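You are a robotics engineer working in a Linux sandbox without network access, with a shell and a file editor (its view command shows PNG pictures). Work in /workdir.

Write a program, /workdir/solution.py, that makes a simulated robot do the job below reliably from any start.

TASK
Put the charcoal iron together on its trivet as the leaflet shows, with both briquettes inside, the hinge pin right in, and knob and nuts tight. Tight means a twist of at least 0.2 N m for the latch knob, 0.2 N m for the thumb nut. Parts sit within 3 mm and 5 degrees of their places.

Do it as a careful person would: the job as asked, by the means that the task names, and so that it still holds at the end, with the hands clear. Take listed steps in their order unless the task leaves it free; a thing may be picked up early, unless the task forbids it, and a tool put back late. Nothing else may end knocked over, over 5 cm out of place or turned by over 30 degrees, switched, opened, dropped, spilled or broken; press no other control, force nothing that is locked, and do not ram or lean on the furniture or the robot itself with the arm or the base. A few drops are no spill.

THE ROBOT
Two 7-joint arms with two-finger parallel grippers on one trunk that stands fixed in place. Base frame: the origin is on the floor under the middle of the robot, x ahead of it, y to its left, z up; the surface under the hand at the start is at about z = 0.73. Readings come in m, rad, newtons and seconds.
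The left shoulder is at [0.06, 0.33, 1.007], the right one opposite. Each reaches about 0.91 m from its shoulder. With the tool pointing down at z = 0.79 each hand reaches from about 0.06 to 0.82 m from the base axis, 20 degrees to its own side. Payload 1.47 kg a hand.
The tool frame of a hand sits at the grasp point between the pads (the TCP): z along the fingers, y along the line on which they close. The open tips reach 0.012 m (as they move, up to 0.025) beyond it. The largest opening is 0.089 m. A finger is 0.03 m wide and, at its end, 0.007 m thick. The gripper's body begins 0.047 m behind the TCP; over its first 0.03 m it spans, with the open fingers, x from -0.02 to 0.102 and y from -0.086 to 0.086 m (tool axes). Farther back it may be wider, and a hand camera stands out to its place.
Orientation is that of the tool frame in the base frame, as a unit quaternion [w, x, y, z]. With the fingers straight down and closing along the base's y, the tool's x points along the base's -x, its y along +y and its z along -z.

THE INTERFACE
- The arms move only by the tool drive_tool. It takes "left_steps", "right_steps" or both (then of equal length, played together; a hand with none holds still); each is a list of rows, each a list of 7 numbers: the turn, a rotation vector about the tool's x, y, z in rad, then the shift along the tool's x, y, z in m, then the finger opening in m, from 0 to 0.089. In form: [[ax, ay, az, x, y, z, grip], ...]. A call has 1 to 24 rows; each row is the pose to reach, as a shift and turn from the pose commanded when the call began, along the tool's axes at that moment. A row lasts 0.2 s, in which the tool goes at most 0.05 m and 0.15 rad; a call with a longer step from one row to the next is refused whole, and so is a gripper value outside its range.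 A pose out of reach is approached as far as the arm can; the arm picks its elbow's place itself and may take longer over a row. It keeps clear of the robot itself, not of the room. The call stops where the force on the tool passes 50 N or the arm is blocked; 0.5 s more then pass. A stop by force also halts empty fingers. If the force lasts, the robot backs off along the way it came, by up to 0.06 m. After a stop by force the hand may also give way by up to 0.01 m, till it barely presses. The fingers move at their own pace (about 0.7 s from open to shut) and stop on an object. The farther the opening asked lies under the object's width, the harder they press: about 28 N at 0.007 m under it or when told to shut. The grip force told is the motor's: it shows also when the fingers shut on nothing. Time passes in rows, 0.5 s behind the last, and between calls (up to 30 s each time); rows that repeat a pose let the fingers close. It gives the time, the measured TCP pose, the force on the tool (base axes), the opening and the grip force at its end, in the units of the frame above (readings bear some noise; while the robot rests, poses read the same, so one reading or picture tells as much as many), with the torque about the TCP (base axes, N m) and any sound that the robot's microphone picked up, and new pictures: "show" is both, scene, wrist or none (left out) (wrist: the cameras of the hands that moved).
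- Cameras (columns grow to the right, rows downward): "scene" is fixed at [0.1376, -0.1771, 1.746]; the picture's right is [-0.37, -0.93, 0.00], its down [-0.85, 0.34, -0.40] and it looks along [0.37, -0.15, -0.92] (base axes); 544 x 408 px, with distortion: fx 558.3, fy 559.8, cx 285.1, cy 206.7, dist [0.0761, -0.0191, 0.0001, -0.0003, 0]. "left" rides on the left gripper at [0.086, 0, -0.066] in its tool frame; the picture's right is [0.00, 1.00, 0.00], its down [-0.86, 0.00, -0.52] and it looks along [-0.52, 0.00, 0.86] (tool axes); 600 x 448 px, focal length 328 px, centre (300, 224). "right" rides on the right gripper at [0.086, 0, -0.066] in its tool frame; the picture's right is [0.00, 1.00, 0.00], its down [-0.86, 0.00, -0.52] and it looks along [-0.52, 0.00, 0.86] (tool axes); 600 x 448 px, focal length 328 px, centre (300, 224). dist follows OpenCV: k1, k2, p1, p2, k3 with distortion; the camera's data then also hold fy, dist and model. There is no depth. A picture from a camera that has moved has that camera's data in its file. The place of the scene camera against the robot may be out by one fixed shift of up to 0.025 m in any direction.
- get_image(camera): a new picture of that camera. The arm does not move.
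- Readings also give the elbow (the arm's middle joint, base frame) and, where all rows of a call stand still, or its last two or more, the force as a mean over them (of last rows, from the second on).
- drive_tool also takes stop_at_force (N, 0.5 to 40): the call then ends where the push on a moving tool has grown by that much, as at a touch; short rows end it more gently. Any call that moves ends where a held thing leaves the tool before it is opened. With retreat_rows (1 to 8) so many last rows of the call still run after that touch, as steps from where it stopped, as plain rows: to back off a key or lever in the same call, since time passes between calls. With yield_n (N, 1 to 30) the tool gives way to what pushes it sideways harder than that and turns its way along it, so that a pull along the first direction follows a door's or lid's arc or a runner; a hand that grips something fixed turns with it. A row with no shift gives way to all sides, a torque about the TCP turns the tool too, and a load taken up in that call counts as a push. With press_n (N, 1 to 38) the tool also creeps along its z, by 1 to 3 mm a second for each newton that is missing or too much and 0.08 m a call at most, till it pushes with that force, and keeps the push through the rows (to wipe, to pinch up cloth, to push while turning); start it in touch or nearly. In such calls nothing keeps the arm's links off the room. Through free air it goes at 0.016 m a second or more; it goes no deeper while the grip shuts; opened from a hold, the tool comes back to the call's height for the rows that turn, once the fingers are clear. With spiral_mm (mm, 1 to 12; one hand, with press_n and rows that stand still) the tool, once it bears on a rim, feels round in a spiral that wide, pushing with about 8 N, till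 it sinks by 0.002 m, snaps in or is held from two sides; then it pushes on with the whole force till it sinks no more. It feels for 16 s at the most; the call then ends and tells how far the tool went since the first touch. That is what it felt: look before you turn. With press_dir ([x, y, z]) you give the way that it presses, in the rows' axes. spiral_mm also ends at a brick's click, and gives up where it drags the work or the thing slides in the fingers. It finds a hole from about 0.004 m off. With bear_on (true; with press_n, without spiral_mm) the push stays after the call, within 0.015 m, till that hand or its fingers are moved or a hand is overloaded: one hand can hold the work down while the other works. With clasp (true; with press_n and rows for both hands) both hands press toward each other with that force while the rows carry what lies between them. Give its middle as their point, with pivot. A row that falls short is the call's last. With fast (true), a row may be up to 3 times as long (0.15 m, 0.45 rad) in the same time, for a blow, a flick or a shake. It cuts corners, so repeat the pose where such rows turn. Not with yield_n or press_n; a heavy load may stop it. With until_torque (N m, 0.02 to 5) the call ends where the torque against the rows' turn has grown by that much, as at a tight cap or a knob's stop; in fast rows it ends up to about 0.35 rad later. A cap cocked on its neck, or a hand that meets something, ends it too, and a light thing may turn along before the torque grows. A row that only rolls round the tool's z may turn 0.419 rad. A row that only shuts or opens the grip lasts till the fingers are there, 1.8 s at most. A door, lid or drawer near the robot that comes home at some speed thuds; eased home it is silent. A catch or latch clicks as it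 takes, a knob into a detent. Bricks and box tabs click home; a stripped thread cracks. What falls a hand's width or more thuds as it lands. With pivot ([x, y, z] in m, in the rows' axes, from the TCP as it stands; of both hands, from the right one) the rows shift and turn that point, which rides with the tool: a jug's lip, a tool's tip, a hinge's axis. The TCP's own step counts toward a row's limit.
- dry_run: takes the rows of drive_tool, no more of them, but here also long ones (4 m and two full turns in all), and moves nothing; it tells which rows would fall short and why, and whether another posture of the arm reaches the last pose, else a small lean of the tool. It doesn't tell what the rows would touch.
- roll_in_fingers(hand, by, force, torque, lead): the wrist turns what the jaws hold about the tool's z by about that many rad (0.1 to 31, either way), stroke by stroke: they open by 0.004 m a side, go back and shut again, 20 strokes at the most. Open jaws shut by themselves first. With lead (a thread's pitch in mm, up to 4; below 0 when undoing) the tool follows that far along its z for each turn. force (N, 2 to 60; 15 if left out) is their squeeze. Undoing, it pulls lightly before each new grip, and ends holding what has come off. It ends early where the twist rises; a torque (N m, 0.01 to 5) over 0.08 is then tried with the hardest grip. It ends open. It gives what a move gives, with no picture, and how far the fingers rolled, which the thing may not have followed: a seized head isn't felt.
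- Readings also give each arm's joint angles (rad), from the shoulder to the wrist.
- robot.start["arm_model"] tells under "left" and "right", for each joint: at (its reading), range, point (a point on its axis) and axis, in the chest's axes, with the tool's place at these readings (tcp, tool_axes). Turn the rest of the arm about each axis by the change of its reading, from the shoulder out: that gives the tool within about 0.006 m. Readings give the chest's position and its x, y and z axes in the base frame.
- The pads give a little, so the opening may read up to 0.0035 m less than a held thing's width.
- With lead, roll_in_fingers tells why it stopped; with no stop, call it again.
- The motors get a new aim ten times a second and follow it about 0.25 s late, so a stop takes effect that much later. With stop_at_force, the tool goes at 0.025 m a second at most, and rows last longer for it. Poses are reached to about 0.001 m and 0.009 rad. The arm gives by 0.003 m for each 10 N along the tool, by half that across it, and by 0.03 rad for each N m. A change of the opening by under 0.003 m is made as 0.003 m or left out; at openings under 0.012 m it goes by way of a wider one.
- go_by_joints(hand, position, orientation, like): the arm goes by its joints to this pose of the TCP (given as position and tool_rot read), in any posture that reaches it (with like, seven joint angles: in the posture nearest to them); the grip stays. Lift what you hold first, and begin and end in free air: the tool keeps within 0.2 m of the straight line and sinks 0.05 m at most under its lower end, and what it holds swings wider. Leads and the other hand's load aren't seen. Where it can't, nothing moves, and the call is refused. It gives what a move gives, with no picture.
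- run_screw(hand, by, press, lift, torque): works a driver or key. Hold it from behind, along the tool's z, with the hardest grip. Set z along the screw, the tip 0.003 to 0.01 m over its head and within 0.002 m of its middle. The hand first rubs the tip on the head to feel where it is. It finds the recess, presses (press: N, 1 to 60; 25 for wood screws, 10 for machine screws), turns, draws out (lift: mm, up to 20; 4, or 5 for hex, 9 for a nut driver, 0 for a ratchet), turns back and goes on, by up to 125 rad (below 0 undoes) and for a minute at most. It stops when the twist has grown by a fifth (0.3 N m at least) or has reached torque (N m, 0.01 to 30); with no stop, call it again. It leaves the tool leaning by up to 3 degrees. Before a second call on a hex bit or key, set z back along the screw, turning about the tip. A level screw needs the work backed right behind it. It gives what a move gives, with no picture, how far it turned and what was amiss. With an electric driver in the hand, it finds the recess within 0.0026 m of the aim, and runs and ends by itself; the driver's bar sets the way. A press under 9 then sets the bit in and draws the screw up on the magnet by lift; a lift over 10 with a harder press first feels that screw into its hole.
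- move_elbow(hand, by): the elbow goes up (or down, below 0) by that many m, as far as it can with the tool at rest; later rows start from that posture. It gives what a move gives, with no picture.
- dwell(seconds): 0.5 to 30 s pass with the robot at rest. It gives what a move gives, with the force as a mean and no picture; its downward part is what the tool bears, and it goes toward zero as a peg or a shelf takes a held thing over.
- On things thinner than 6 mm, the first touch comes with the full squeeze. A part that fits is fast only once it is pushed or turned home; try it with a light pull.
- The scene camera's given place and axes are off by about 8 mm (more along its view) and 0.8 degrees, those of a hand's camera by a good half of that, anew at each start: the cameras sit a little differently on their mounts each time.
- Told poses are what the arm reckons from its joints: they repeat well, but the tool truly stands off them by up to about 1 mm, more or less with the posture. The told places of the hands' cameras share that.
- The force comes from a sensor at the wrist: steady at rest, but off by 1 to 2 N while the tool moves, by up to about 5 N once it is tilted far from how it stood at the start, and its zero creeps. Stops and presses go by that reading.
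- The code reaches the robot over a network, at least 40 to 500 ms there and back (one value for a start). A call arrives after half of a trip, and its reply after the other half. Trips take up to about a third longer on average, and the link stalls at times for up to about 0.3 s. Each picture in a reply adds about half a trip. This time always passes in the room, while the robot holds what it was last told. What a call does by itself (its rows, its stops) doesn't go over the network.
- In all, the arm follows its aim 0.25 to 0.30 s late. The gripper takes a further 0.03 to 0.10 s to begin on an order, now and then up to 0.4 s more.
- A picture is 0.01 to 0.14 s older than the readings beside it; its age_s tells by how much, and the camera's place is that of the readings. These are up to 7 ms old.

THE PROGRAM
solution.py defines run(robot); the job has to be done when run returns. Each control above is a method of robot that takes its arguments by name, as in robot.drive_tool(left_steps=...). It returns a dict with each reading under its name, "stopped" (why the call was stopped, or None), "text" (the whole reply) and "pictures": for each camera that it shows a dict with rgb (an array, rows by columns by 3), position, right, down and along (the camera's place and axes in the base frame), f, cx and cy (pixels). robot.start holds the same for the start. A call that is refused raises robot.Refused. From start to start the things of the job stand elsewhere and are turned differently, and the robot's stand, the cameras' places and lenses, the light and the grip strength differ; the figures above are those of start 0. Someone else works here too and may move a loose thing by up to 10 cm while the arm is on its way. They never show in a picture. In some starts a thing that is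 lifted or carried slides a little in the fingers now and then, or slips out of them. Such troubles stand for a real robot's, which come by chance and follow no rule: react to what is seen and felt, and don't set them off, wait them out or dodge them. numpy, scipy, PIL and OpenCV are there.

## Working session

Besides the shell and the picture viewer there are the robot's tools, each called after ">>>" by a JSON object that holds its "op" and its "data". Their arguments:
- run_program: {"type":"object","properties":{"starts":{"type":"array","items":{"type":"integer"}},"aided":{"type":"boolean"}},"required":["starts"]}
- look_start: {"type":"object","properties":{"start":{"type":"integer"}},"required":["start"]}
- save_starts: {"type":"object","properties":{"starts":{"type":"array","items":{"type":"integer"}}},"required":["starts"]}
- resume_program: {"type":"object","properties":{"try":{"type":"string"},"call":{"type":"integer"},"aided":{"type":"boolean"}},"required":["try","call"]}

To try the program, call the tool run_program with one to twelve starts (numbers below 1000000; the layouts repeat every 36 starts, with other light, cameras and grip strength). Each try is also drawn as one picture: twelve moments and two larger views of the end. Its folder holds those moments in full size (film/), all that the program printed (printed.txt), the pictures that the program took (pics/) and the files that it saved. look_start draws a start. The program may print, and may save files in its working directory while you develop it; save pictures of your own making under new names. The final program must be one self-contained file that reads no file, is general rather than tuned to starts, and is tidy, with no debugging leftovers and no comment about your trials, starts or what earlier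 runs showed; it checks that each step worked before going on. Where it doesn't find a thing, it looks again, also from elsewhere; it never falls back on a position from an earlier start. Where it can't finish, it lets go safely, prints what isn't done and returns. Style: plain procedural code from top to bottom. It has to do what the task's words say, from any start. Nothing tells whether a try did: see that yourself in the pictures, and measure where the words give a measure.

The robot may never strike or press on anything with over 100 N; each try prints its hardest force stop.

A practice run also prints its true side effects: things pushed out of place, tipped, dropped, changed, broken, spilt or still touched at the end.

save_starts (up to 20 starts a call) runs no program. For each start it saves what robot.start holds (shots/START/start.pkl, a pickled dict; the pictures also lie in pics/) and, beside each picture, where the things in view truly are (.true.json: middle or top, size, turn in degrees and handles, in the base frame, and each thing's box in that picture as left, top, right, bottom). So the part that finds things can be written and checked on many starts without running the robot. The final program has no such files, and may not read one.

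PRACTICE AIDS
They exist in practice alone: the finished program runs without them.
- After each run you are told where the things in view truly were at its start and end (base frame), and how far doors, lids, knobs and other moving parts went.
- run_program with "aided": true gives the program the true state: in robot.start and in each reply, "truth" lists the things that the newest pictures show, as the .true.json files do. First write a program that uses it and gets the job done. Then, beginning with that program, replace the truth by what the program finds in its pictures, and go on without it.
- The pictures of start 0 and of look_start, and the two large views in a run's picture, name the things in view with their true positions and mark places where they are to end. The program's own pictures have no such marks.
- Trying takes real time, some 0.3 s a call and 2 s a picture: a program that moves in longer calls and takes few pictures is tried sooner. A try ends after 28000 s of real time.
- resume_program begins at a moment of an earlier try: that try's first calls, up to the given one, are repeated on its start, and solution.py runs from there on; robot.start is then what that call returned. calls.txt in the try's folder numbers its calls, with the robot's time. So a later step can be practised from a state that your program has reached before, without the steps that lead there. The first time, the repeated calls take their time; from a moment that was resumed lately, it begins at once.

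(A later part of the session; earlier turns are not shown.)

```bash
cd /workdir && cat src/1_geometry.py src/2_shapes.py src/3_vision.py
```

```text
"""Puts the charcoal iron together with the right arm and its hand camera.

Lengths are in mm and angles in degrees; a pose is a 4 x 4 matrix.
"""
import functools
import itertools

import cv2
import numpy as np
from scipy.spatial.transform import Rotation

STATE = {}
UP = np.array([0.0, 0.0, 1.0])


# ------------------------------------------------------------------ geometry

def pose_of(position=(0, 0, 0), turn=(0, 0, 0)):
    pose = np.eye(4)
    pose[:3, :3] = Rotation.from_rotvec(np.radians(turn)).as_matrix()
    pose[:3, 3] = position
    return pose


def moved(x=0.0, y=0.0, z=0.0):
    return pose_of((x, y, z))


def turned(x=0.0, y=0.0, z=0.0):
    return pose_of(turn=(x, y, z))


def inverse(pose):
    return np.linalg.inv(pose)


def apply(pose, points):
    return np.asarray(points, float) @ pose[:3, :3].T + pose[:3, 3]


def turn_of(pose):
    return np.degrees(Rotation.from_matrix(pose[:3, :3]).as_rotvec())


def length(vectors):
    return np.linalg.norm(vectors, axis=-1)


def unit(vectors):
    return vectors / (length(vectors)[..., None] + 1e-12)


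def heading(vector):
    return np.degrees(np.arctan2(vector[1], vector[0]))


def wrap(angle, period=360.0):
    return (angle + period / 2) % period - period / 2


def tilt_of(pose):
    return np.degrees(np.arccos(np.clip(pose[2, 2], -1, 1)))


# ------------------------------------------------------------------ shapes

def ring(radius, z, corners=16, x=0.0):
    angles = (np.arange(corners) + 0.5) * 2 * np.pi / corners
    return np.c_[x + radius * np.cos(angles), radius * np.sin(angles), np.full(corners, float(z))]


def lathe(profile, corners=16, x=0.0):
    return np.array([ring(radius, z, corners, x) for radius, z in profile])


def outline(stations, z):
    """A convex outline, symmetric about x, from (x, half width) pairs."""
    side = [(x, -half, z) for x, half in stations]
    return np.array(side + [(x, -y, z) for x, y, _ in side[::-1] if y], float)


def block(xs, ys, zs):
    return np.array([[(xs[0], ys[0], z), (xs[1], ys[0], z), (xs[1], ys[1], z), (xs[0], ys[1], z)] for z in zs], float)


def shape_of(lofts, spacing):
    """Edge samples and convex pieces of a thing given as stacks of rings; a lone ring is a mark on a face."""
    edges, pieces = [], []
    for rings in lofts:
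        rings = np.array(rings, float, ndmin=3)
        onward = np.roll(rings, -1, axis=1)
        axis = unit(np.cross(rings[0], onward[0]).sum(axis=0))
        sides = unit(np.cross(onward[1:] - rings[:-1], rings[1:] - onward[:-1]))
        cap = np.broadcast_to(axis, rings[:1].shape)
        faces = np.concatenate([-cap, sides, cap])
        edges.append(np.stack([rings, onward, faces[:-1], faces[1:]], axis=2).reshape(-1, 4, 3))
        edges.append(np.stack([rings[:-1], rings[1:], np.roll(sides, 1, axis=1), sides], axis=2).reshape(-1, 4, 3))
        for low, high, normals in zip(rings[:-1], rings[1:], sides):
            if (high[0] - low[0]) @ axis > 0.1:
                normals, anchors = np.vstack([normals, -axis, axis]), np.vstack([low, low[0], high[0]])
                pieces.append((np.c_[normals, -(normals * anchors).sum(axis=1)], np.vstack([low, high])))
    first, last, one, other = np.concatenate(edges).transpose(1, 0, 2)
    counts = np.round(length(last - first) / spacing + 0.3).astype(int)
    owner = np.repeat(np.arange(len(counts)), counts)
    share = np.concatenate([(np.arange(count) + 0.5) / count for count in counts if count])
    return dict(points=first[owner] + share[:, None] * (last - first)[owner], tangents=unit(last - first)[owner],
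                one=one[owner], other=other[owner], corners=[corners for _, corners in pieces],
                planes=np.vstack([planes for planes, _ in pieces]),
                starts=np.cumsum([0] + [len(planes) for planes, _ in pieces[:-1]]))


def hidden(shape, points, eye):
    """Which of the points the shape hides from the eye, all in the shape's frame."""
    normals, offsets = shape['planes'][:, :3], shape['planes'][:, 3]
    outside = points @ normals.T + offsets + 0.15
    rate = unit(eye - points) @ normals.T
    crossing = -outside / np.where(abs(rate) < 1e-9, 1e-9, rate)
    enter = np.maximum.reduceat(np.where(rate <= -1e-9, crossing, 0.0), shape['starts'], axis=1)
    leave = np.minimum.reduceat(np.where(rate > -1e-9, crossing, 1e9), shape['starts'], axis=1)
    return (np.maximum(enter, 0) < leave).any(axis=1)


def visible_edges(shape, eye):
    """Indices of the samples on outlines and creases that an eye in the shape's frame sees."""
    sight = eye - shape['points']
    one, other = (sight * shape['one']).sum(axis=1) > 0, (sight * shape['other']).sum(axis=1) > 0
    crease = (shape['one'] * shape['other']).sum(axis=1) < 0.75
    found = np.flatnonzero((one != other) | (one & crease))
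    return found[~hidden(shape, shape['points'][found], eye)]


def distance_to(shape, points):
    """Roughly how far the points lie outside the shape, in its frame."""
    outside = points @ shape['planes'][:, :3].T + shape['planes'][:, 3]
    return np.maximum.reduceat(outside, shape['starts'], axis=1).min(axis=1)


# ------------------------------------------------------------------ the parts and the hand

SOLE = [(0, 44.9), (30, 47.7), (60, 48.2), (92, 46.0), (120, 40.1), (146, 30.6), (170, 18.0), (195, 0)]
MOUTH = [(5, 40.3), (30.3, 42.7), (59.9, 43.2), (91.3, 41.0), (118.6, 35.3), (144, 26.0), (163.1, 16.0)]
BEAD = [(8, 37.6), (30.5, 39.7), (59.8, 40.2), (90.9, 38), (117.8, 32.4), (142.8, 23.2), (154.5, 17.2)]
GRATE = [(-74, 39.0), (-35, 41.6), (-10, 40.9), (15, 38.7), (42, 32.1), (60, 25.4), (74.4, 18.3)]
SLOTS = [(-63.7, 32.8), (-51.7, 33.8), (-39.7, 33.8), (-27.7, 33.8), (16.3, 30.8), (28.3, 27.8), (40.3, 24.8), (52.3, 20.8)]
RIM, STUD_X, STUD_TOP, HINGE_X, HINGE_Z = 72.0, 171.0, 88.5, -11.0, 75.3
ROD_XS, ROD_TOP, LID_TOP = (25.0, 125.0), 105.5, 11.0
HOLE_WEIGHT = 4


def barrel(radius, ys, z):
    return apply(moved(HINGE_X, 0, z) @ turned(x=-90), lathe([(radius, y) for y in ys]))


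def body_shape():
    """The body, with the edges of a solid block but hollow to hands and eyes."""
    fittings = [lathe([(2.85, RIM), (2.85, STUD_TOP)], 12, STUD_X), barrel(8.45, (13.4, 22), HINGE_Z), barrel(8.45, (-22, -13.4), HINGE_Z)]
    outer, inner = outline(SOLE, RIM), outline(MOUTH + [(MOUTH[-1][0], 0)], RIM)
    tops = np.stack([outer, np.roll(outer, -1, axis=0), np.roll(inner, -1, axis=0), inner], axis=1)
    hollow = shape_of([[outline(SOLE, 0.5), outline(SOLE, 12)], *[[top * (1, 1, 12 / RIM), top] for top in tops], *fittings], 4)
    solid = shape_of([[outline(SOLE, 0.5), outer], outline(MOUTH, RIM), *fittings,
                      *[barrel(3.4, [y], HINGE_Z) for y in (-22, -13.4, 13.4, 22)]], 4)
    return dict(solid, corners=hollow['corners'], planes=hollow['planes'], starts=hollow['starts'])


def handle_section(x, scale):
    quarters = [(7.9 * a + 6.2 * np.cos(angle), 6.8 * b + 6.2 * np.sin(angle))
                for k, (a, b) in enumerate(((1, 1), (-1, 1), (-1, -1), (1, -1))) for angle in np.radians(90 * k + np.arange(0, 91, 30))]
    return [(x, scale * y, 13 + scale * z) for y, z in quarters]


FINGER = [block((-14.6, 14.6), (0, 2.15), (-37, 0)), block((-15.7, 15.7), (2.15, 7), (-37, -1)),
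          block((-7.9, 7.9), (7, 13.8), (-45, -10.3))]
PAD = [block((-16, 16), (0.6, 7.4), (-37, 0.3)), block((-8, 8), (7, 14.3), (-45, -10))]
LINK = np.vstack([block((-19, 19), (3, 44), [-78]), block((-19, 19), (3, 21), [-38])])
SHAPES = {
    'body': body_shape(),
    'grate': shape_of([[outline(GRATE, 5.4), outline(GRATE, 10.6)], block((-19, 5.7), (-2.5, 2.5), (10.6, 46.7)),
                       *[block((x - 2.6, x + 2.6), (-half, half), [z]) for x, half in SLOTS for z in (5.4, 10.6)]], 4),
    'briquette': shape_of([lathe([(18.2, 0), (19.7, 1.3), (19.7, 34.7), (18.2, 36)], 6), ring(4.9, 0, 12), ring(4.9, 36, 12)], 2.5),
    'lid': shape_of([[outline(SOLE, 6.4), outline(SOLE, 10)], [outline(MOUTH, z) * (1, 0.98, 1) for z in (0.4, 6.4)],
                     outline(BEAD, 10.3) + (0.4, 0, 0), outline(BEAD, 12) - (0.4, 0, 0),
                     *[ring(3.25, z, 12, STUD_X) for z in (6.2, 10.2)], barrel(8.4, (-12.6, 12.6), 9.1),
                     block((59.6, 92.2), (-5.7, 5.7), (10, 29)), *[lathe([(2.8, 10), (2.8, 105)], 12, x) for x in ROD_XS]], 4),
    'pin': shape_of([apply(turned(y=90), lathe([(7.9, -18), (9.1, -17), (9.1, -1), (7.9, 0)], 6)),
                     apply(turned(y=90), lathe([(3, 0), (3, 42.5), (1.4, 47)], 12))], 1.5),
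    'knob': shape_of([lathe([(13.4, 5.6), (13.4, 15)], 6), lathe([(8.9, 0), (8.9, 4)]), ring(2.8, 0, 12),
                      lathe([(7.8, 16), (5.8, 20), (3.7, 22), (6.1, 25.4), (4.8, 29.3)])], 1.5),
    'pillar': shape_of([lathe([(9.5, 0), (9.5, 4.3), (6.6, 8.2), (8.2, 28), (6.6, 47.8), (9.5, 51.7), (9.5, 56)]),
                        ring(3.25, 0, 12), ring(3.25, 56, 12)], 2),
    'handle': shape_of([[handle_section(x, scale) for x, scale in ((-66.8, 0.85), (-62.4, 1), (62.4, 1), (66.8, 0.85))],
                        *[ring(3.4, z, 12, x) for x in (-50, 50) for z in (0, 26)] * HOLE_WEIGHT], 2.5),
    'nut': shape_of([lathe([(12.75, 4), (12.75, 14)], 24), lathe([(8.5, 0), (8.5, 4)], 18), ring(3.2, 0, 12), ring(3.2, 14, 12)], 1.5),
    'board': shape_of([block((-65, 65), (-75, 75), (0, 8)), block((35.8, 45.8), (-71.4, -41), (8, 13)),
                       *[lathe([(2.3, 8), (2.3, 22)], 8, 34.5) + (0, y, 0) for y in (3.5, 55)],
                       *[ring(3.5, 8, 8, x) + (0, y, 0) for x, y in ((-57.4, 66.6), (56.6, -20.2))]], 3),
    'trivet': shape_of([[outline([(1.16 * x - 12, half + 9) for x, half in SOLE], z) for z in (-17, 4)]], 6),
    'rod ends': shape_of([lathe([(2.8, 80), (2.8, 105)], 12, x) for x in ROD_XS], 1.2),
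    'finger': shape_of(FINGER, 2),
}
GIVEN_MOUNT = moved(86, 0, -66) @ turned(y=-31.12) @ turned(z=90)


def finger_reach(width):
    """How far the finger tips stand beyond the TCP at this opening."""
    return np.sqrt(55 ** 2 - (width / 2 - 9) ** 2) - 30


def finger_poses(width):
    return [turned(z=side) @ moved(0, width / 2, finger_reach(width)) for side in (0, 180)]


def hand_shape(width, pieces=(*PAD, LINK)):
    """What of the hand may stand in its own camera's way."""
    return shape_of([apply(pose, rings) for pose in finger_poses(width) for rings in pieces], 8)


def middle_of(name, pose):
    return apply(pose, SHAPES[name]['points'].mean(axis=0))


# ------------------------------------------------------------------ fitting shapes to pictures

def view_of(picture, tool, width):
    """A picture with its edge strengths, in units of its grain."""
    rgb, lens = picture['rgb'], np.array([[picture['f'], 0, picture['cx'] - 0.5],
                                          [0, picture.get('fy', picture['f']), picture['cy'] - 0.5], [0, 0, 1]])
    if picture.get('dist') is not None:
        rgb = cv2.undistort(rgb, lens, np.array(picture['dist'], float))
    level = np.sqrt(rgb.astype(np.float32) + 10)
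    channels = level @ np.float32([[0.33, 1.0, -0.5], [0.34, 0.0, 1.0], [0.33, -1.0, -0.5]])
    channels = np.dstack([cv2.GaussianBlur(channels[..., k], (0, 0), blur) for k, blur in enumerate((0.7, 1.1, 1.1))])
    across, down = (cv2.Scharr(channels, cv2.CV_32F, dx, 1 - dx) for dx in (1, 0))
    grain = np.maximum(np.median(np.hypot(across, down).reshape(-1, 3), axis=0), 0.6)
    grain = np.maximum(grain, 0.8 * grain[0])
    across, down = across / grain, down / grain
    tensor = np.dstack([(across ** 2).sum(axis=2), (across * down).sum(axis=2), (down ** 2).sum(axis=2)])
    return dict(rgb=rgb, lens=lens, tensor=tensor, tool=tool, width=width, hand=hand_shape(width))


def pixels_of(view, points):
    """Where points in the camera's frame show."""
    scaled = points @ view['lens'].T
    return scaled[..., :2] / np.maximum(scaled[..., 2:], 1e-3)


def in_frame(view, pixels, border=4):
    return ((pixels > border) & (pixels < np.array(view['rgb'].shape[1::-1]) - border)).all(axis=-1)


def sighted(shape, view, pose):
    """The edge samples in sight of a shape posed in the camera's frame, with their pixels and normals."""
    found = visible_edges(shape, inverse(pose)[:3, 3])
    points = apply(pose, shape['points'][found])
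    pixels = pixels_of(view, points)
    along = pixels_of(view, points + 0.1 * shape['tangents'][found] @ pose[:3, :3].T) - pixels
    keep = in_frame(view, pixels) & (points[:, 2] > 20) & (length(along) * points[:, 2] > 0.03 * view['lens'][0, 0])
    keep &= ~hidden(view['hand'], apply(STATE['mount'], points), STATE['mount'][:3, 3])
    for other, pose in view.get('blockers', ()):
        if other is not shape:
            relative = inverse(pose) @ view['tool'] @ STATE['mount']
            keep &= ~hidden(other, apply(relative, points), relative[:3, 3])
    return found[keep], pixels[keep], unit(along[keep])[:, ::-1] * (1, -1)


def edge_profiles(view, pixels, normals, steps):
    """How much like an edge of the right direction the picture is, from 0 to 1, at steps along each normal."""
    spots = (pixels[:, None] + steps[:, None] * normals[:, None]).astype(np.float32)
    xx, xy, yy = cv2.remap(view['tensor'], spots, None, cv2.INTER_CUBIC).transpose(2, 0, 1)
    across = xx * normals[:, :1] ** 2 + 2 * xy * normals[:, :1] * normals[:, 1:] + yy * normals[:, 1:] ** 2
    strength = np.sqrt(np.maximum(across - 3 * (xx + yy - across), 0))
    return strength ** 2 / (strength ** 2 + 3 * strength + 6)


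def align(pairs, placing, spread, sweeps=(1.0, 0.4), rounds=4):
    """Fit (shape, view) pairs to their pictures.

    placing(values) gives each pair's pose in its camera; spread is how far each value may be off.
    """
    spread, random = np.array(spread, float), np.random.default_rng(0)
    values = np.zeros(len(spread))
    for stage, sweep in enumerate((*sweeps, *[0] * rounds)):
        poses = placing(values * spread)
        nudged = [placing((values + 1e-3 * step) * spread) for step in np.eye(len(spread))]
        sights, slopes = [], []
        for k, (shape, view) in enumerate(pairs):
            found, pixels, normals = sighted(shape, view, poses[k])
            sights.append((view, pixels, normals))
            slopes.append(np.stack([((pixels_of(view, apply(other[k], shape['points'][found])) - pixels) * normals).sum(axis=1)
                                    for other in nudged], axis=1) / 1e-3)
        slopes = np.vstack(slopes)
        if len(slopes) < 8:
            break
        wander = sweep * np.median(length(slopes))
        span = min(round(4 + 4 * wander), 60)
        steps = np.arange(-2 * span, 2 * span + 1) / 2
        profiles = np.vstack([edge_profiles(*sight, steps) for sight in sights if len(sight[1])]).astype(np.float32)
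        if sweep:
            values = values + best_shift(profiles, slopes, values, sweep, wander, random)
            continue
        offsets, weights = nearest_edges(profiles, steps, 1.5 if stage == len(sweeps) else 1.0)
        change = np.zeros(len(spread))
        for _ in range(4):
            trust = weights / (1 + ((offsets - slopes @ change) / 0.6) ** 2) / (1 + len(slopes) / 200)
            change = np.linalg.solve(slopes.T * trust @ slopes + 0.1 * np.eye(len(spread)), slopes.T @ (trust * offsets) - 0.1 * values)
        values = values + change
    return values * spread


def best_shift(profiles, slopes, values, sweep, wander, random):
    """The change of the values that lays the most samples on edges, by ever finer random search."""
    rows = random.permutation(len(slopes))[:300]
    profiles = 5 * profiles[rows] * (profiles[rows] >= cv2.dilate(profiles[rows], np.ones((1, 3))))
    profiles -= 0.7 * cv2.blur(profiles, (25, 1))
    best, middle = np.zeros((1, len(values))), profiles.shape[1] // 2
    for share in (1.0, 0.35, 0.12):
        smooth = cv2.GaussianBlur(profiles, (0, 0), max(0.5 * share * wander, 1.0), sigmaY=0.01)
        tries = np.vstack([best, best[random.integers(len(best), size=2500)] + share * sweep * random.normal(size=(2500, len(values)))])
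        cells = np.clip(np.rint(2 * tries @ slopes[rows].T).astype(int) + middle, 0, 2 * middle)
        scores = smooth[np.arange(len(rows)), cells].mean(axis=1) - 0.002 * ((values + tries) ** 2).sum(axis=1)
        best = tries[np.argsort(-scores)[:25]]
    return best[0]


def nearest_edges(profiles, steps, tolerance):
    before, here, after = profiles[:, :-2], profiles[:, 1:-1], profiles[:, 2:]
    peaks = np.where((here >= before) & (here > after), here, 0)
    pick = np.arange(len(profiles)), (peaks * np.exp(-0.25 * (steps[1:-1] / tolerance) ** 2)).argmax(axis=1)
    bend = np.minimum(before[pick] - 2 * here[pick] + after[pick], -1e-6)
    return steps[1:-1][pick[1]] + np.clip(0.25 * (before[pick] - after[pick]) / bend, -0.25, 0.25), peaks[pick]


def eye_of(view):
    return (view['tool'] @ STATE['mount'])[:3, 3]


def in_camera(view, pose):
    return inverse(view['tool'] @ STATE['mount']) @ pose


def fit(name, pose, views, spread, about=np.eye(4), **options):
    """Refine a part's pose in the room; spread is its doubt along and round the axes of the frame about."""
    pivot = moved(*middle_of(name, pose)) @ pose_of(turn=turn_of(about))
    cameras, rest = [in_camera(view, pivot) for view in views], inverse(pivot) @ pose
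    values = align([(SHAPES[name], view) for view in views],
                   lambda values: cameras @ pose_of(values[:3], values[3:]) @ rest, spread, **options)
    return pivot @ pose_of(values[:3], values[3:]) @ rest


def borne_out(name, pose, view):
    """A part's edge samples in sight, their normals, and how well the picture bears out each."""
    found, pixels, normals = sighted(SHAPES[name], view, in_camera(view, pose))
    if not len(found):
        return found, normals, np.zeros(0)
    steps = np.arange(-8, 9) / 2
    offsets, weights = nearest_edges(edge_profiles(view, pixels, normals, steps), steps, 1.0)
    return found, normals, weights * np.exp(-offsets ** 2)


def support(name, pose, views):
    """How well the pictures bear out a part's edges, in their worse half plus in their worst direction."""
    (total, count), worst = np.zeros((2, len(SHAPES[name]['points']))), 0.0
    for found, normals, borne in (borne_out(name, pose, view) for view in views):
        total[found] += borne
        count[found] += 1
        shares = np.linalg.solve(normals.T @ normals + 0.1 * np.eye(2), normals.T * borne @ normals)
        worst += len(found) * np.linalg.eigvals(shares).real.min()
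    if count.sum() < 20:
        return 0.0
    borne = np.sort(np.repeat(total / np.maximum(count, 1), count.astype(int)))
    return borne[:len(borne) // 2].mean() + worst / count.sum()


def evidence(name, pose, views):
    """How much of the pictures a part explains: the sum by which its edges are borne out better than by chance."""
    return sum((borne_out(name, pose, view)[2] - 0.25).sum() for view in views)


def colour_suits(name, pose, views):
    """Whether brass parts look yellow against the table and the others don't, and cast ones look dark."""
    corners, seen = SHAPES[name]['corners'][0], []
    for view in views:
        points = apply(in_camera(view, pose), (corners + corners.mean(axis=0)) / 2)
        pixels = pixels_of(view, points)
        keep = in_frame(view, pixels) & ~hidden(view['hand'], apply(STATE['mount'], points), STATE['mount'][:3, 3])
        seen += [view['rgb'][row, column] for column, row in pixels[keep].astype(int)]
    if not seen:
        return False
    _, green, blue = np.log((np.array(seen) + 5.0) / (STATE['table colour'] + 5)).T
    dark, yellow = np.median(green) < -0.2, np.median(green - blue)
    return yellow > 0.3 if name in ('knob', 'pin') else yellow < 0.55 and (dark or name not in ('pillar', 'briquette'))


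def fingers_in(views):
    return [(dict(view, hand=hand_shape(view['width'], [LINK]), blockers=()), pose) for view in views for pose in finger_poses(view['width'])]


def calibrate_mount(views, things=(), sweeps=(1, 0.4, 0.15)):
    """Find where the camera truly sits on the hand, from the fingers at several openings and things seen from several sides."""
    fingers = fingers_in(views)
    pairs = [(SHAPES['finger'], view) for view, _ in fingers] + [(SHAPES[thing['name']], view) for thing in things for view in views]
    hands, first = inverse([view['tool'] for view in views]), STATE['mount']

    def placing(values):
        changes = [pose_of(six[:3], six[3:]) for six in values.reshape(-1, 6)]
        seen = [hands @ thing['pose'] @ change for thing, change in zip(things, changes[1:])]
        return inverse(first @ changes[0]) @ np.concatenate([[pose for _, pose in fingers], *seen])

    values = align(pairs, placing, [3, 3, 4, 0.3, 0.3, 0.3] + [2, 2, 2, 0.01, 0.01, 0.5] * len(things), sweeps, rounds=8)
    STATE['mount'] = first @ pose_of(values[:3], values[3:6])
    for thing, six in zip(things, values.reshape(-1, 6)[1:]):
        thing['pose'] = thing['pose'] @ pose_of(six[:3], six[3:])


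def find_mount(views):
    """Calibrate from many first guesses and keep the result that the fingers' edges bear out best."""
    results = []
    for along, aside in itertools.product((-14, -7, 0, 7, 14), ((0, 0), (7, 0), (-7, 0), (0, 7), (0, -7))):
        STATE['mount'] = GIVEN_MOUNT @ moved(*aside, along)
        calibrate_mount(views)
        results.append((sum(support('finger', view['tool'] @ pose, [view]) for view, pose in fingers_in(views)), STATE['mount']))
    STATE['mount'] = max(results, key=lambda result: result[0])[1]
```

```bash
cd /workdir && cat src/4_search.py src/6_finding.py
```

```text
# ------------------------------------------------------------------ searching the table

ALL_ROUND = np.vstack([ring(130, 300, 6), [0, 0, 300]])


def level_edges(view):
    """Each pixel's edge as if it lay level: its strength times its doubled direction in the room; and where the hand isn't."""
    xx, xy, yy = view['tensor'].transpose(2, 0, 1)
    major = (xx + yy + np.hypot(xx - yy, 2 * xy)) / 2
    strength = np.sqrt(np.maximum(major - 3 * (xx + yy - major), 0))
    angle = np.arctan2(2 * xy, xx - yy) / 2
    rows, columns = np.indices(angle.shape)
    lines = np.dstack([np.cos(angle), np.sin(angle), -columns * np.cos(angle) - rows * np.sin(angle)])
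    normals = lines @ view['lens'] @ (view['tool'] @ STATE['mount'])[:2, :3].T
    doubled = 2 * np.arctan2(normals[..., 1], normals[..., 0])
    strength = strength ** 2 / (strength ** 2 + 3 * strength + 6)
    clear = np.ones(angle.shape, np.float32)
    for corners in view['hand']['corners']:
        pixels = pixels_of(view, apply(inverse(STATE['mount']), corners))
        cv2.fillConvexPoly(clear, cv2.convexHull(np.clip(pixels, -5000, 5000).astype(np.int32)), 0)
    clear = cv2.erode(clear, np.ones((9, 9), np.uint8))
    return np.dstack([strength * np.cos(doubled) * clear, strength * np.sin(doubled) * clear, clear]).astype(np.float32)


def edge_volumes(views, low, high, earlier=()):
    """A fine and a coarse grid over the table whose levels hold the edges on which the views agree, less those of earlier views."""
    cameras = [view['lens'] @ inverse(view['tool'] @ STATE['mount'])[:3] for view in views]
    edges, pasts = [level_edges(view) for view in views], edge_volumes(earlier, low, high) if earlier else (None, None)
    blur = 0.5 * max(np.mean([view['lens'][0, 0] / (eye_of(view)[2] - STATE['table']) for view in views]) - 0.2, 1)
    return [dict(cameras=cameras, edges=[cv2.GaussianBlur(image, (0, 0), blur * cell) for image in edges], past=past, levels={},
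                 low=np.array(low, float), cell=cell, size=tuple(int(n) for n in (np.array(high) - low) / cell))
            for cell, past in zip((1.5, 3.0), pasts)]


def volume_level(volume, z):
    if z not in volume['levels']:
        plane = np.array([[volume['cell'], 0, volume['low'][0]], [0, volume['cell'], volume['low'][1]], [0, 0, z], [0, 0, 1]])
        total = sum(cv2.warpPerspective(edges, camera @ plane, volume['size'], flags=cv2.INTER_LINEAR | cv2.WARP_INVERSE_MAP)
                    for camera, edges in zip(volume['cameras'], volume['edges']))
        level = np.array([np.pad(total[..., k] / (total[..., 2] + 0.5), 100) for k in (0, 1)])
        if volume['past']:
            level *= 1 - np.clip((level * volume_level(volume['past'], z)).sum(axis=0) / ((level ** 2).sum(axis=0) + 1e-3), 0, 1)
        volume['levels'][z] = level
    return volume['levels'][z]


def template_of(shape, pose, eyes):
    """The edges that show to eyes so placed against the part, with their doubled directions if level, weighted by how often they show."""
    weights = np.zeros(len(shape['points']))
    for eye in apply(inverse(pose) @ moved(*pose[:3, 3]), eyes):
        weights[visible_edges(shape, eye)] += 1
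    tangents, sight = shape['tangents'] @ pose[:3, :3].T, eyes.mean(axis=0)
    tangents -= tangents[:, 2:] * sight / sight[2]
    keep = np.random.default_rng(0).permutation(np.flatnonzero((weights > len(eyes) / 5) & (length(tangents) > 0.66)))[:110]
    return apply(pose, shape['points'][keep]), 2 * heading(tangents[keep].T) + 180, weights[keep] / weights[keep].sum()


def likely_poses(volume, name, rests, count, taken):
    """The poses outside the taken outlines where the volume looks most like the part; a rest is a pose and the turns to try."""
    width, height = volume['size']
    best, which, tried = np.zeros((height, width), np.float32), np.zeros((height, width), int), []
    for rest, turns in rests:
        points, doubled, weights = template_of(SHAPES[name], rest, apply(turned(z=-turns.mean()), volume.get('eyes', ALL_ROUND)))
        for turn in turns:
            score = np.zeros_like(best)
            cells = np.rint(apply(turned(z=turn), points)[:, :2] / volume['cell']).astype(int) + 100
            for (i, j), z, angle, weight in zip(cells, 4 * np.rint(points[:, 2] / 4), np.radians(doubled + 2 * turn), weights):
                for part, share in zip(volume_level(volume, z), (np.cos(angle), np.sin(angle))):
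                    cv2.scaleAdd(part[j:j + height, i:i + width], weight * share, score, score)
            which[score > best] = len(tried)
            best = np.maximum(best, score)
            tried.append(turned(z=turn) @ rest)
    for spots in taken:
        cv2.fillConvexPoly(best, cv2.convexHull(np.int32((spots - volume['low']) / volume['cell'])), 0)
    found = []
    for _ in range(count):
        j, i = np.unravel_index(best.argmax(), best.shape)
        found.append(moved(*(volume['low'] + volume['cell'] * np.array([i, j]))) @ tried[which[j, i]])
        cv2.circle(best, (int(i), int(j)), int(12 / volume['cell']), 0, -1)
    return found


# ------------------------------------------------------------------ finding the parts

# For each kind: how many there are, the turn after which it looks the same, and the tilts in which it may also lie.
PROPPED = [(x, y, 0) for x in (-24, -12, 0, 12, 24) for y in (-18, -9, 0, 9, 18) if 0 < abs(x) / 12 + abs(y) / 9 < 3]
ON_ITS_SIDE, ON_ITS_HEAD = (0, 90, 0), (0, 180, 0)
KINDS = {
    'body': (1, 360, []),
    'board': (1, 360, []),
    'lid': (1, 360, PROPPED + [(side * tilt, 0, 0) for tilt in (45, 100, 116) for side in (1, -1)]),
    'grate': (1, 360, PROPPED + [(side * tilt, 0, 0) for tilt in (45, 120, 136) for side in (1, -1)] + [(0, 150, 0), (0, -150, 0)]),
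    'handle': (1, 180, [(0, 9, 0), (0, 20, 0), (20, 0, 0), (90, 0, 0)]),
    'briquette': (2, 60, [(0, 20, 0), (0, 70, 0), ON_ITS_SIDE]),
    'pillar': (2, 1, [(0, 72, 0), ON_ITS_SIDE]),
    'knob': (1, 60, [(0, 25, 0), (0, 62, 0), ON_ITS_SIDE, (0, 118, 0)]),
    'pin': (1, 360, [(0, -14, 0), (0, 14, 0)]),
    'nut': (2, 1, [(0, 25, 0), (0, 50, 0), ON_ITS_SIDE, (0, 155, 0), ON_ITS_HEAD]),
}
PERCHES = {'body': (12, 69), 'grate': (11,), 'lid': (LID_TOP,), 'handle': (26,)}
WORKSPACE = (180, -760), (880, 200)
TRIVET_TOP, BOARD_TOP = 17.0, 8.0
SURE, LIKELY, POSSIBLE = 0.58, 0.43, 0.35


def thing_named(name):
    return next(thing for thing in STATE['things'] if thing['name'] == name)


@functools.cache
def radius_of(name):
    return length(SHAPES[name]['points'] - middle_of(name, np.eye(4))).max()


def floors_for(name):
    return [STATE['table'] + rise for rise in ([TRIVET_TOP] if name == 'body' else [0] if radius_of(name) > 75 else [0, BOARD_TOP])]


def resting(name, tilt, floor):
    """The pose of a part that lies so tilted on a floor, with its middle over the origin."""
    points = apply(turned(*tilt), SHAPES[name]['points'])
    return moved(*-points.mean(axis=0)[:2], floor - min(points[:, 2].min(), 0)) @ turned(*tilt)


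def shows(view, name, pose):
    return in_frame(view, pixels_of(view, middle_of(name, in_camera(view, pose))), -30)


def settled(name, pose, views):
    """A tilted part's pose, shifted along the line of sight till it touches the table or the board, if it nearly does."""
    points = apply(pose, SHAPES[name]['points'])
    gaps = points[:, 2] - STATE['table']
    for board in (thing['pose'] for thing in known() if thing['name'] == 'board'):
        gaps = gaps - BOARD_TOP * (abs(apply(inverse(board), points)[:, :2]) < (63, 73)).all(axis=1)
    if abs(gaps.min()) > 5.5:
        return pose
    sight = np.mean([eye_of(view) for view in views], axis=0) - points.mean(axis=0)
    return fit(name, moved(*-gaps.min() * sight / sight[2]) @ pose, views, (0.7, 0.7, 0.05, 1, 1, 1), sweeps=(0.7,))


def refined(name, pose, views, doubt=1.5):
    """Fit a part freely and as resting on a floor; the resting fit holds unless the free one is clearly better."""
    views = [view for view in views if shows(view, name, pose)]
    if not views:
        return pose, 0.0
    sway = min(120 / radius_of(name), 6) if tilt_of(pose) < 1 else 5
    pose = fit(name, pose, views, (doubt, doubt, 2, sway, sway, 1.5 * doubt + sway))
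    score = support(name, pose, views)
    middle = middle_of(name, pose)
    level = min((moved(*middle[:2]) @ turned(z=heading(pose[:3, 0])) @ resting(name, (0, 0, 0), floor) for floor in floors_for(name)),
                key=lambda level: abs(middle_of(name, level)[2] - middle[2]))
    if tilt_of(pose) < min(360 / radius_of(name), 18) and abs(middle_of(name, level)[2] - middle[2]) < 4:
        rested = fit(name, level, views, (0.7, 0.7, 0.2, 0.01, 0.01, 0.5 * sway), sweeps=(0.7,))
    else:
        rested = settled(name, pose, views) if tilt_of(pose) > 18 else pose
    if support(name, rested, views) > 0.85 * score:
        pose = rested
    if KINDS[name][1] == 1 and 10 < tilt_of(pose) < 170:
        pose = pose @ turned(z=heading(-pose[2, :2]))
    sunken = name != 'body' and apply(pose, SHAPES[name]['points'])[:, 2].min() < STATE['table'] - 3
    return pose, score * (0.5 if sunken or not colour_suits(name, pose, views) else 1.0)


def candidates(name, views, volumes, tilt, floors, taken=(), sectors=0):
    """Fits of a part so tilted at the likeliest places, or else the likeliest one for each of some sectors of its turn."""
    count, period, _ = KINDS[name]
    volume = volumes[int(radius_of(name) > 50)]
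    turns = np.arange(0, 360 if tilt[1] % 180 or tilt[0] else period, np.degrees(2 * volume['cell'] / radius_of(name)))
    poses = [pose for sector in np.array_split(turns, np.clip(len(turns) // 4, 1, sectors or 1))
             for pose in likely_poses(volume, name, [(resting(name, tilt, floor), sector) for floor in floors],
                                      1 if sectors else count + (2 if any(tilt) else 4), taken)]
    fits = [refined(name, pose, views, doubt) for pose in poses for doubt in ((1.5, 4) if volume['past'] else (1.5,))]
    return [dict(name=name, pose=pose, score=score) for pose, score in fits]


def points_of(thing):
    return apply(thing['pose'], SHAPES[thing['name']]['points'])


def overlap(one, other):
    """Whether much of one thing would lie inside the other."""
    points = apply(inverse(other['pose']), points_of(one))
    return (distance_to(SHAPES[other['name']], (2 * points + points.mean(axis=0)) / 3) < 0).mean() > 0.2


def known():
    return [thing for thing in STATE['things'] if not thing.get('lost') and thing is not STATE['held']]


def lacking(name):
    return KINDS[name][0] - sum(thing['name'] == name and not thing.get('lost') for thing in STATE['things'])


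def block_views(views):
    """Let the large things hide from the views what lies behind them."""
    large = [(SHAPES[thing['name']], thing['pose']) for thing in known() if thing['name'] in ('body', 'lid')]
    return [dict(view, blockers=view['blockers'] + large) for view in views]


def count_as_lost(thing, reason):
    """Give the part up for now, and trust finds at its place less from now on."""
    thing['lost'] = True
    STATE['doubted'].append((thing['name'], middle_of(thing['name'], thing['pose'])))
    raise Setback(reason)


def outline_of(points):
    return cv2.convexHull(np.float32(points[:, :2]))


def astray(point):
    """How far a point lies outside the area over which the parts were spread; below 0 inside it."""
    return -cv2.pointPolygonTest(STATE['area'], tuple(point[:2]), True)


def credit(thing):
    """A find's score, less for each time that its place has proved wrong and for lying far outside."""
    middle = middle_of(thing['name'], thing['pose'])
    doubts = sum(name == thing['name'] and length(spot - middle) < 15 for name, spot in STATE['doubted'])
    return thing['score'] * 0.8 ** (doubts + (astray(middle) > 50))


def adopt(found, least):
    """Add the best of the things found to those known, as far as they are lacking and there is room for them."""
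    for thing in sorted(found, key=credit, reverse=True):
        if lacking(thing['name']) and credit(thing) > least * STATE['clarity'] and not any(overlap(thing, other) for other in known()):
            lost = [other for other in STATE['things'] if other.get('lost') and other['name'] == thing['name']]
            if lost:
                stayed = length(points_of(thing).mean(axis=0) - points_of(lost[0]).mean(axis=0)) < 8
                lost[0].update(thing, lost=False, upset=True, tried=lost[0].get('tried', []) if stayed else [])
            else:
                STATE['things'].append(thing)


def finds(views, volumes, names, any_way, floors=None):
    """Candidates for the lacking things of these kinds, standing upright or lying in any way, on the table or on other floors."""
    taken = [] if floors else [points_of(thing)[:, :2] for thing in known() if thing['name'] not in ('board', 'trivet')]
    return [thing for name in names if lacking(name) for tilt in [(0, 0, 0)] + KINDS[name][2] * any_way
            for thing in candidates(name, block_views(views), volumes, tilt, floors or floors_for(name), taken)]


def check_loose(views):
    for thing in known():
        showing = [view for view in views if shows(view, thing['name'], thing['pose'])]
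        if thing['name'] in GRIPS and not thing.get('placed') and len(showing) > 2:
            pose, score = refined(thing['name'], thing['pose'], block_views(showing))
            thing.update(dict(lost=True) if score < 0.55 * thing['score'] else dict(pose=pose))


def find_anywhere(views):
    """Search the table and then the tops of things till the lacking parts are found for sure; returns all finds."""
    found, searches = [], [(WORKSPACE, (), False, None), (WORKSPACE, STATE['first views'], True, None), (WORKSPACE, (), True, None)]
    covered = ('body', 'grate') if any(thing['name'] == 'lid' and thing.get('placed') for thing in known()) else ()
    for thing in known():
        if thing['name'] in PERCHES and thing['name'] not in covered:
            spots = points_of(thing)[:, :2]
            floors = [thing['pose'][2, 3] + rise for rise in PERCHES[thing['name']]]
            searches.append(((spots.min(axis=0) - 50, spots.max(axis=0) + 50), (), True, floors))
    for corners, earlier, any_way, floors in searches:
        if any(map(lacking, GRIPS)):
            found += finds(views, edge_volumes(views, *corners, earlier), GRIPS, any_way, floors)
            adopt(found, SURE)
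    return found


def end_for_end(name, pose):
    return pose @ moved(z=2 * GRIPS[name]['at'][2]) @ turned(x=180)


def ways_of_lying(thing, views):
    """Fits of a part on its spot, tilted and turned in every way and also end for end; the best comes first."""
    def ranked(found):
        found = [other for other in found if length(middle_of(name, other['pose']) - spot) < 20
                 and not any(overlap(other, third) for third in known() if third is not thing and third['name'] != 'board')]
        return sorted(found, key=lambda other: -evidence(name, other['pose'], views))

    name, spot, lowest = thing['name'], middle_of(thing['name'], thing['pose']), points_of(thing)[:, 2].min()
    volumes = [dict(volume, eyes=np.array([eye_of(view) - spot for view in views]))
               for volume in edge_volumes(views, spot[:2] - radius_of(name) - 14, spot[:2] + radius_of(name) + 14)]
    floors = floors_for(name) + ([lowest] if lowest > STATE['table'] + 14 else [])
    found = ranked([other for tilt in [(0, 0, 0)] + KINDS[name][2]
                    for other in candidates(name, views, volumes, tilt, floors, sectors=8 if radius_of(name) < 50 else 3)])
    flipped = [refined(name, end_for_end(name, other['pose']), views) for other in found[:3] if name in ('nut', 'knob')]
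    return ranked(found[:1] + [dict(name=name, pose=pose, score=score) for pose, score in flipped])


def table_side(volume, beyond):
    """The y of the table's right edge: the first long line along x past the things on it."""
    lines = -volume_level(volume, STATE['table'])[0][100:-100, 100:-100].mean(axis=1)
    ys = volume['low'][1] + volume['cell'] * np.arange(len(lines))
    peaks = (lines > np.roll(lines, 1)) & (lines >= np.roll(lines, -1)) & (lines > 0.6 * lines[ys < beyond].max()) & (ys < beyond)
    return ys[peaks].max()


def find_body(views):
    STATE['table colour'] = np.median(np.vstack([view['rgb'][:280:4, ::4].reshape(-1, 3) for view in views]), axis=0)
    floors = STATE['table'] + TRIVET_TOP + np.arange(-16, 17, 8)
    adopt(candidates('body', views, edge_volumes(views, *WORKSPACE), (0, 0, 0), floors), LIKELY)


def take_stock(views):
    """Learn the table and what lies on it round the iron's body."""
    body = thing_named('body')
    STATE.update(table=body['pose'][2, 3] - TRIVET_TOP, clarity=min(body['score'], 1.0))
    STATE['things'].append(dict(name='trivet', pose=body['pose']))
    volumes = edge_volumes(views, *WORKSPACE)
    for names, least in ((list(KINDS)[:5], SURE), (['lid', 'pin'], LIKELY), (GRIPS, SURE)):
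        adopt(finds(views, volumes, names, False), least)
    STATE['area'] = outline_of(np.vstack([points_of(thing) for thing in known()]))
    adopt(finds(views, volumes, GRIPS, True), SURE)
    STATE['side'] = table_side(volumes[0], min(points_of(thing)[:, 1].mean() for thing in known()) - 8)
```

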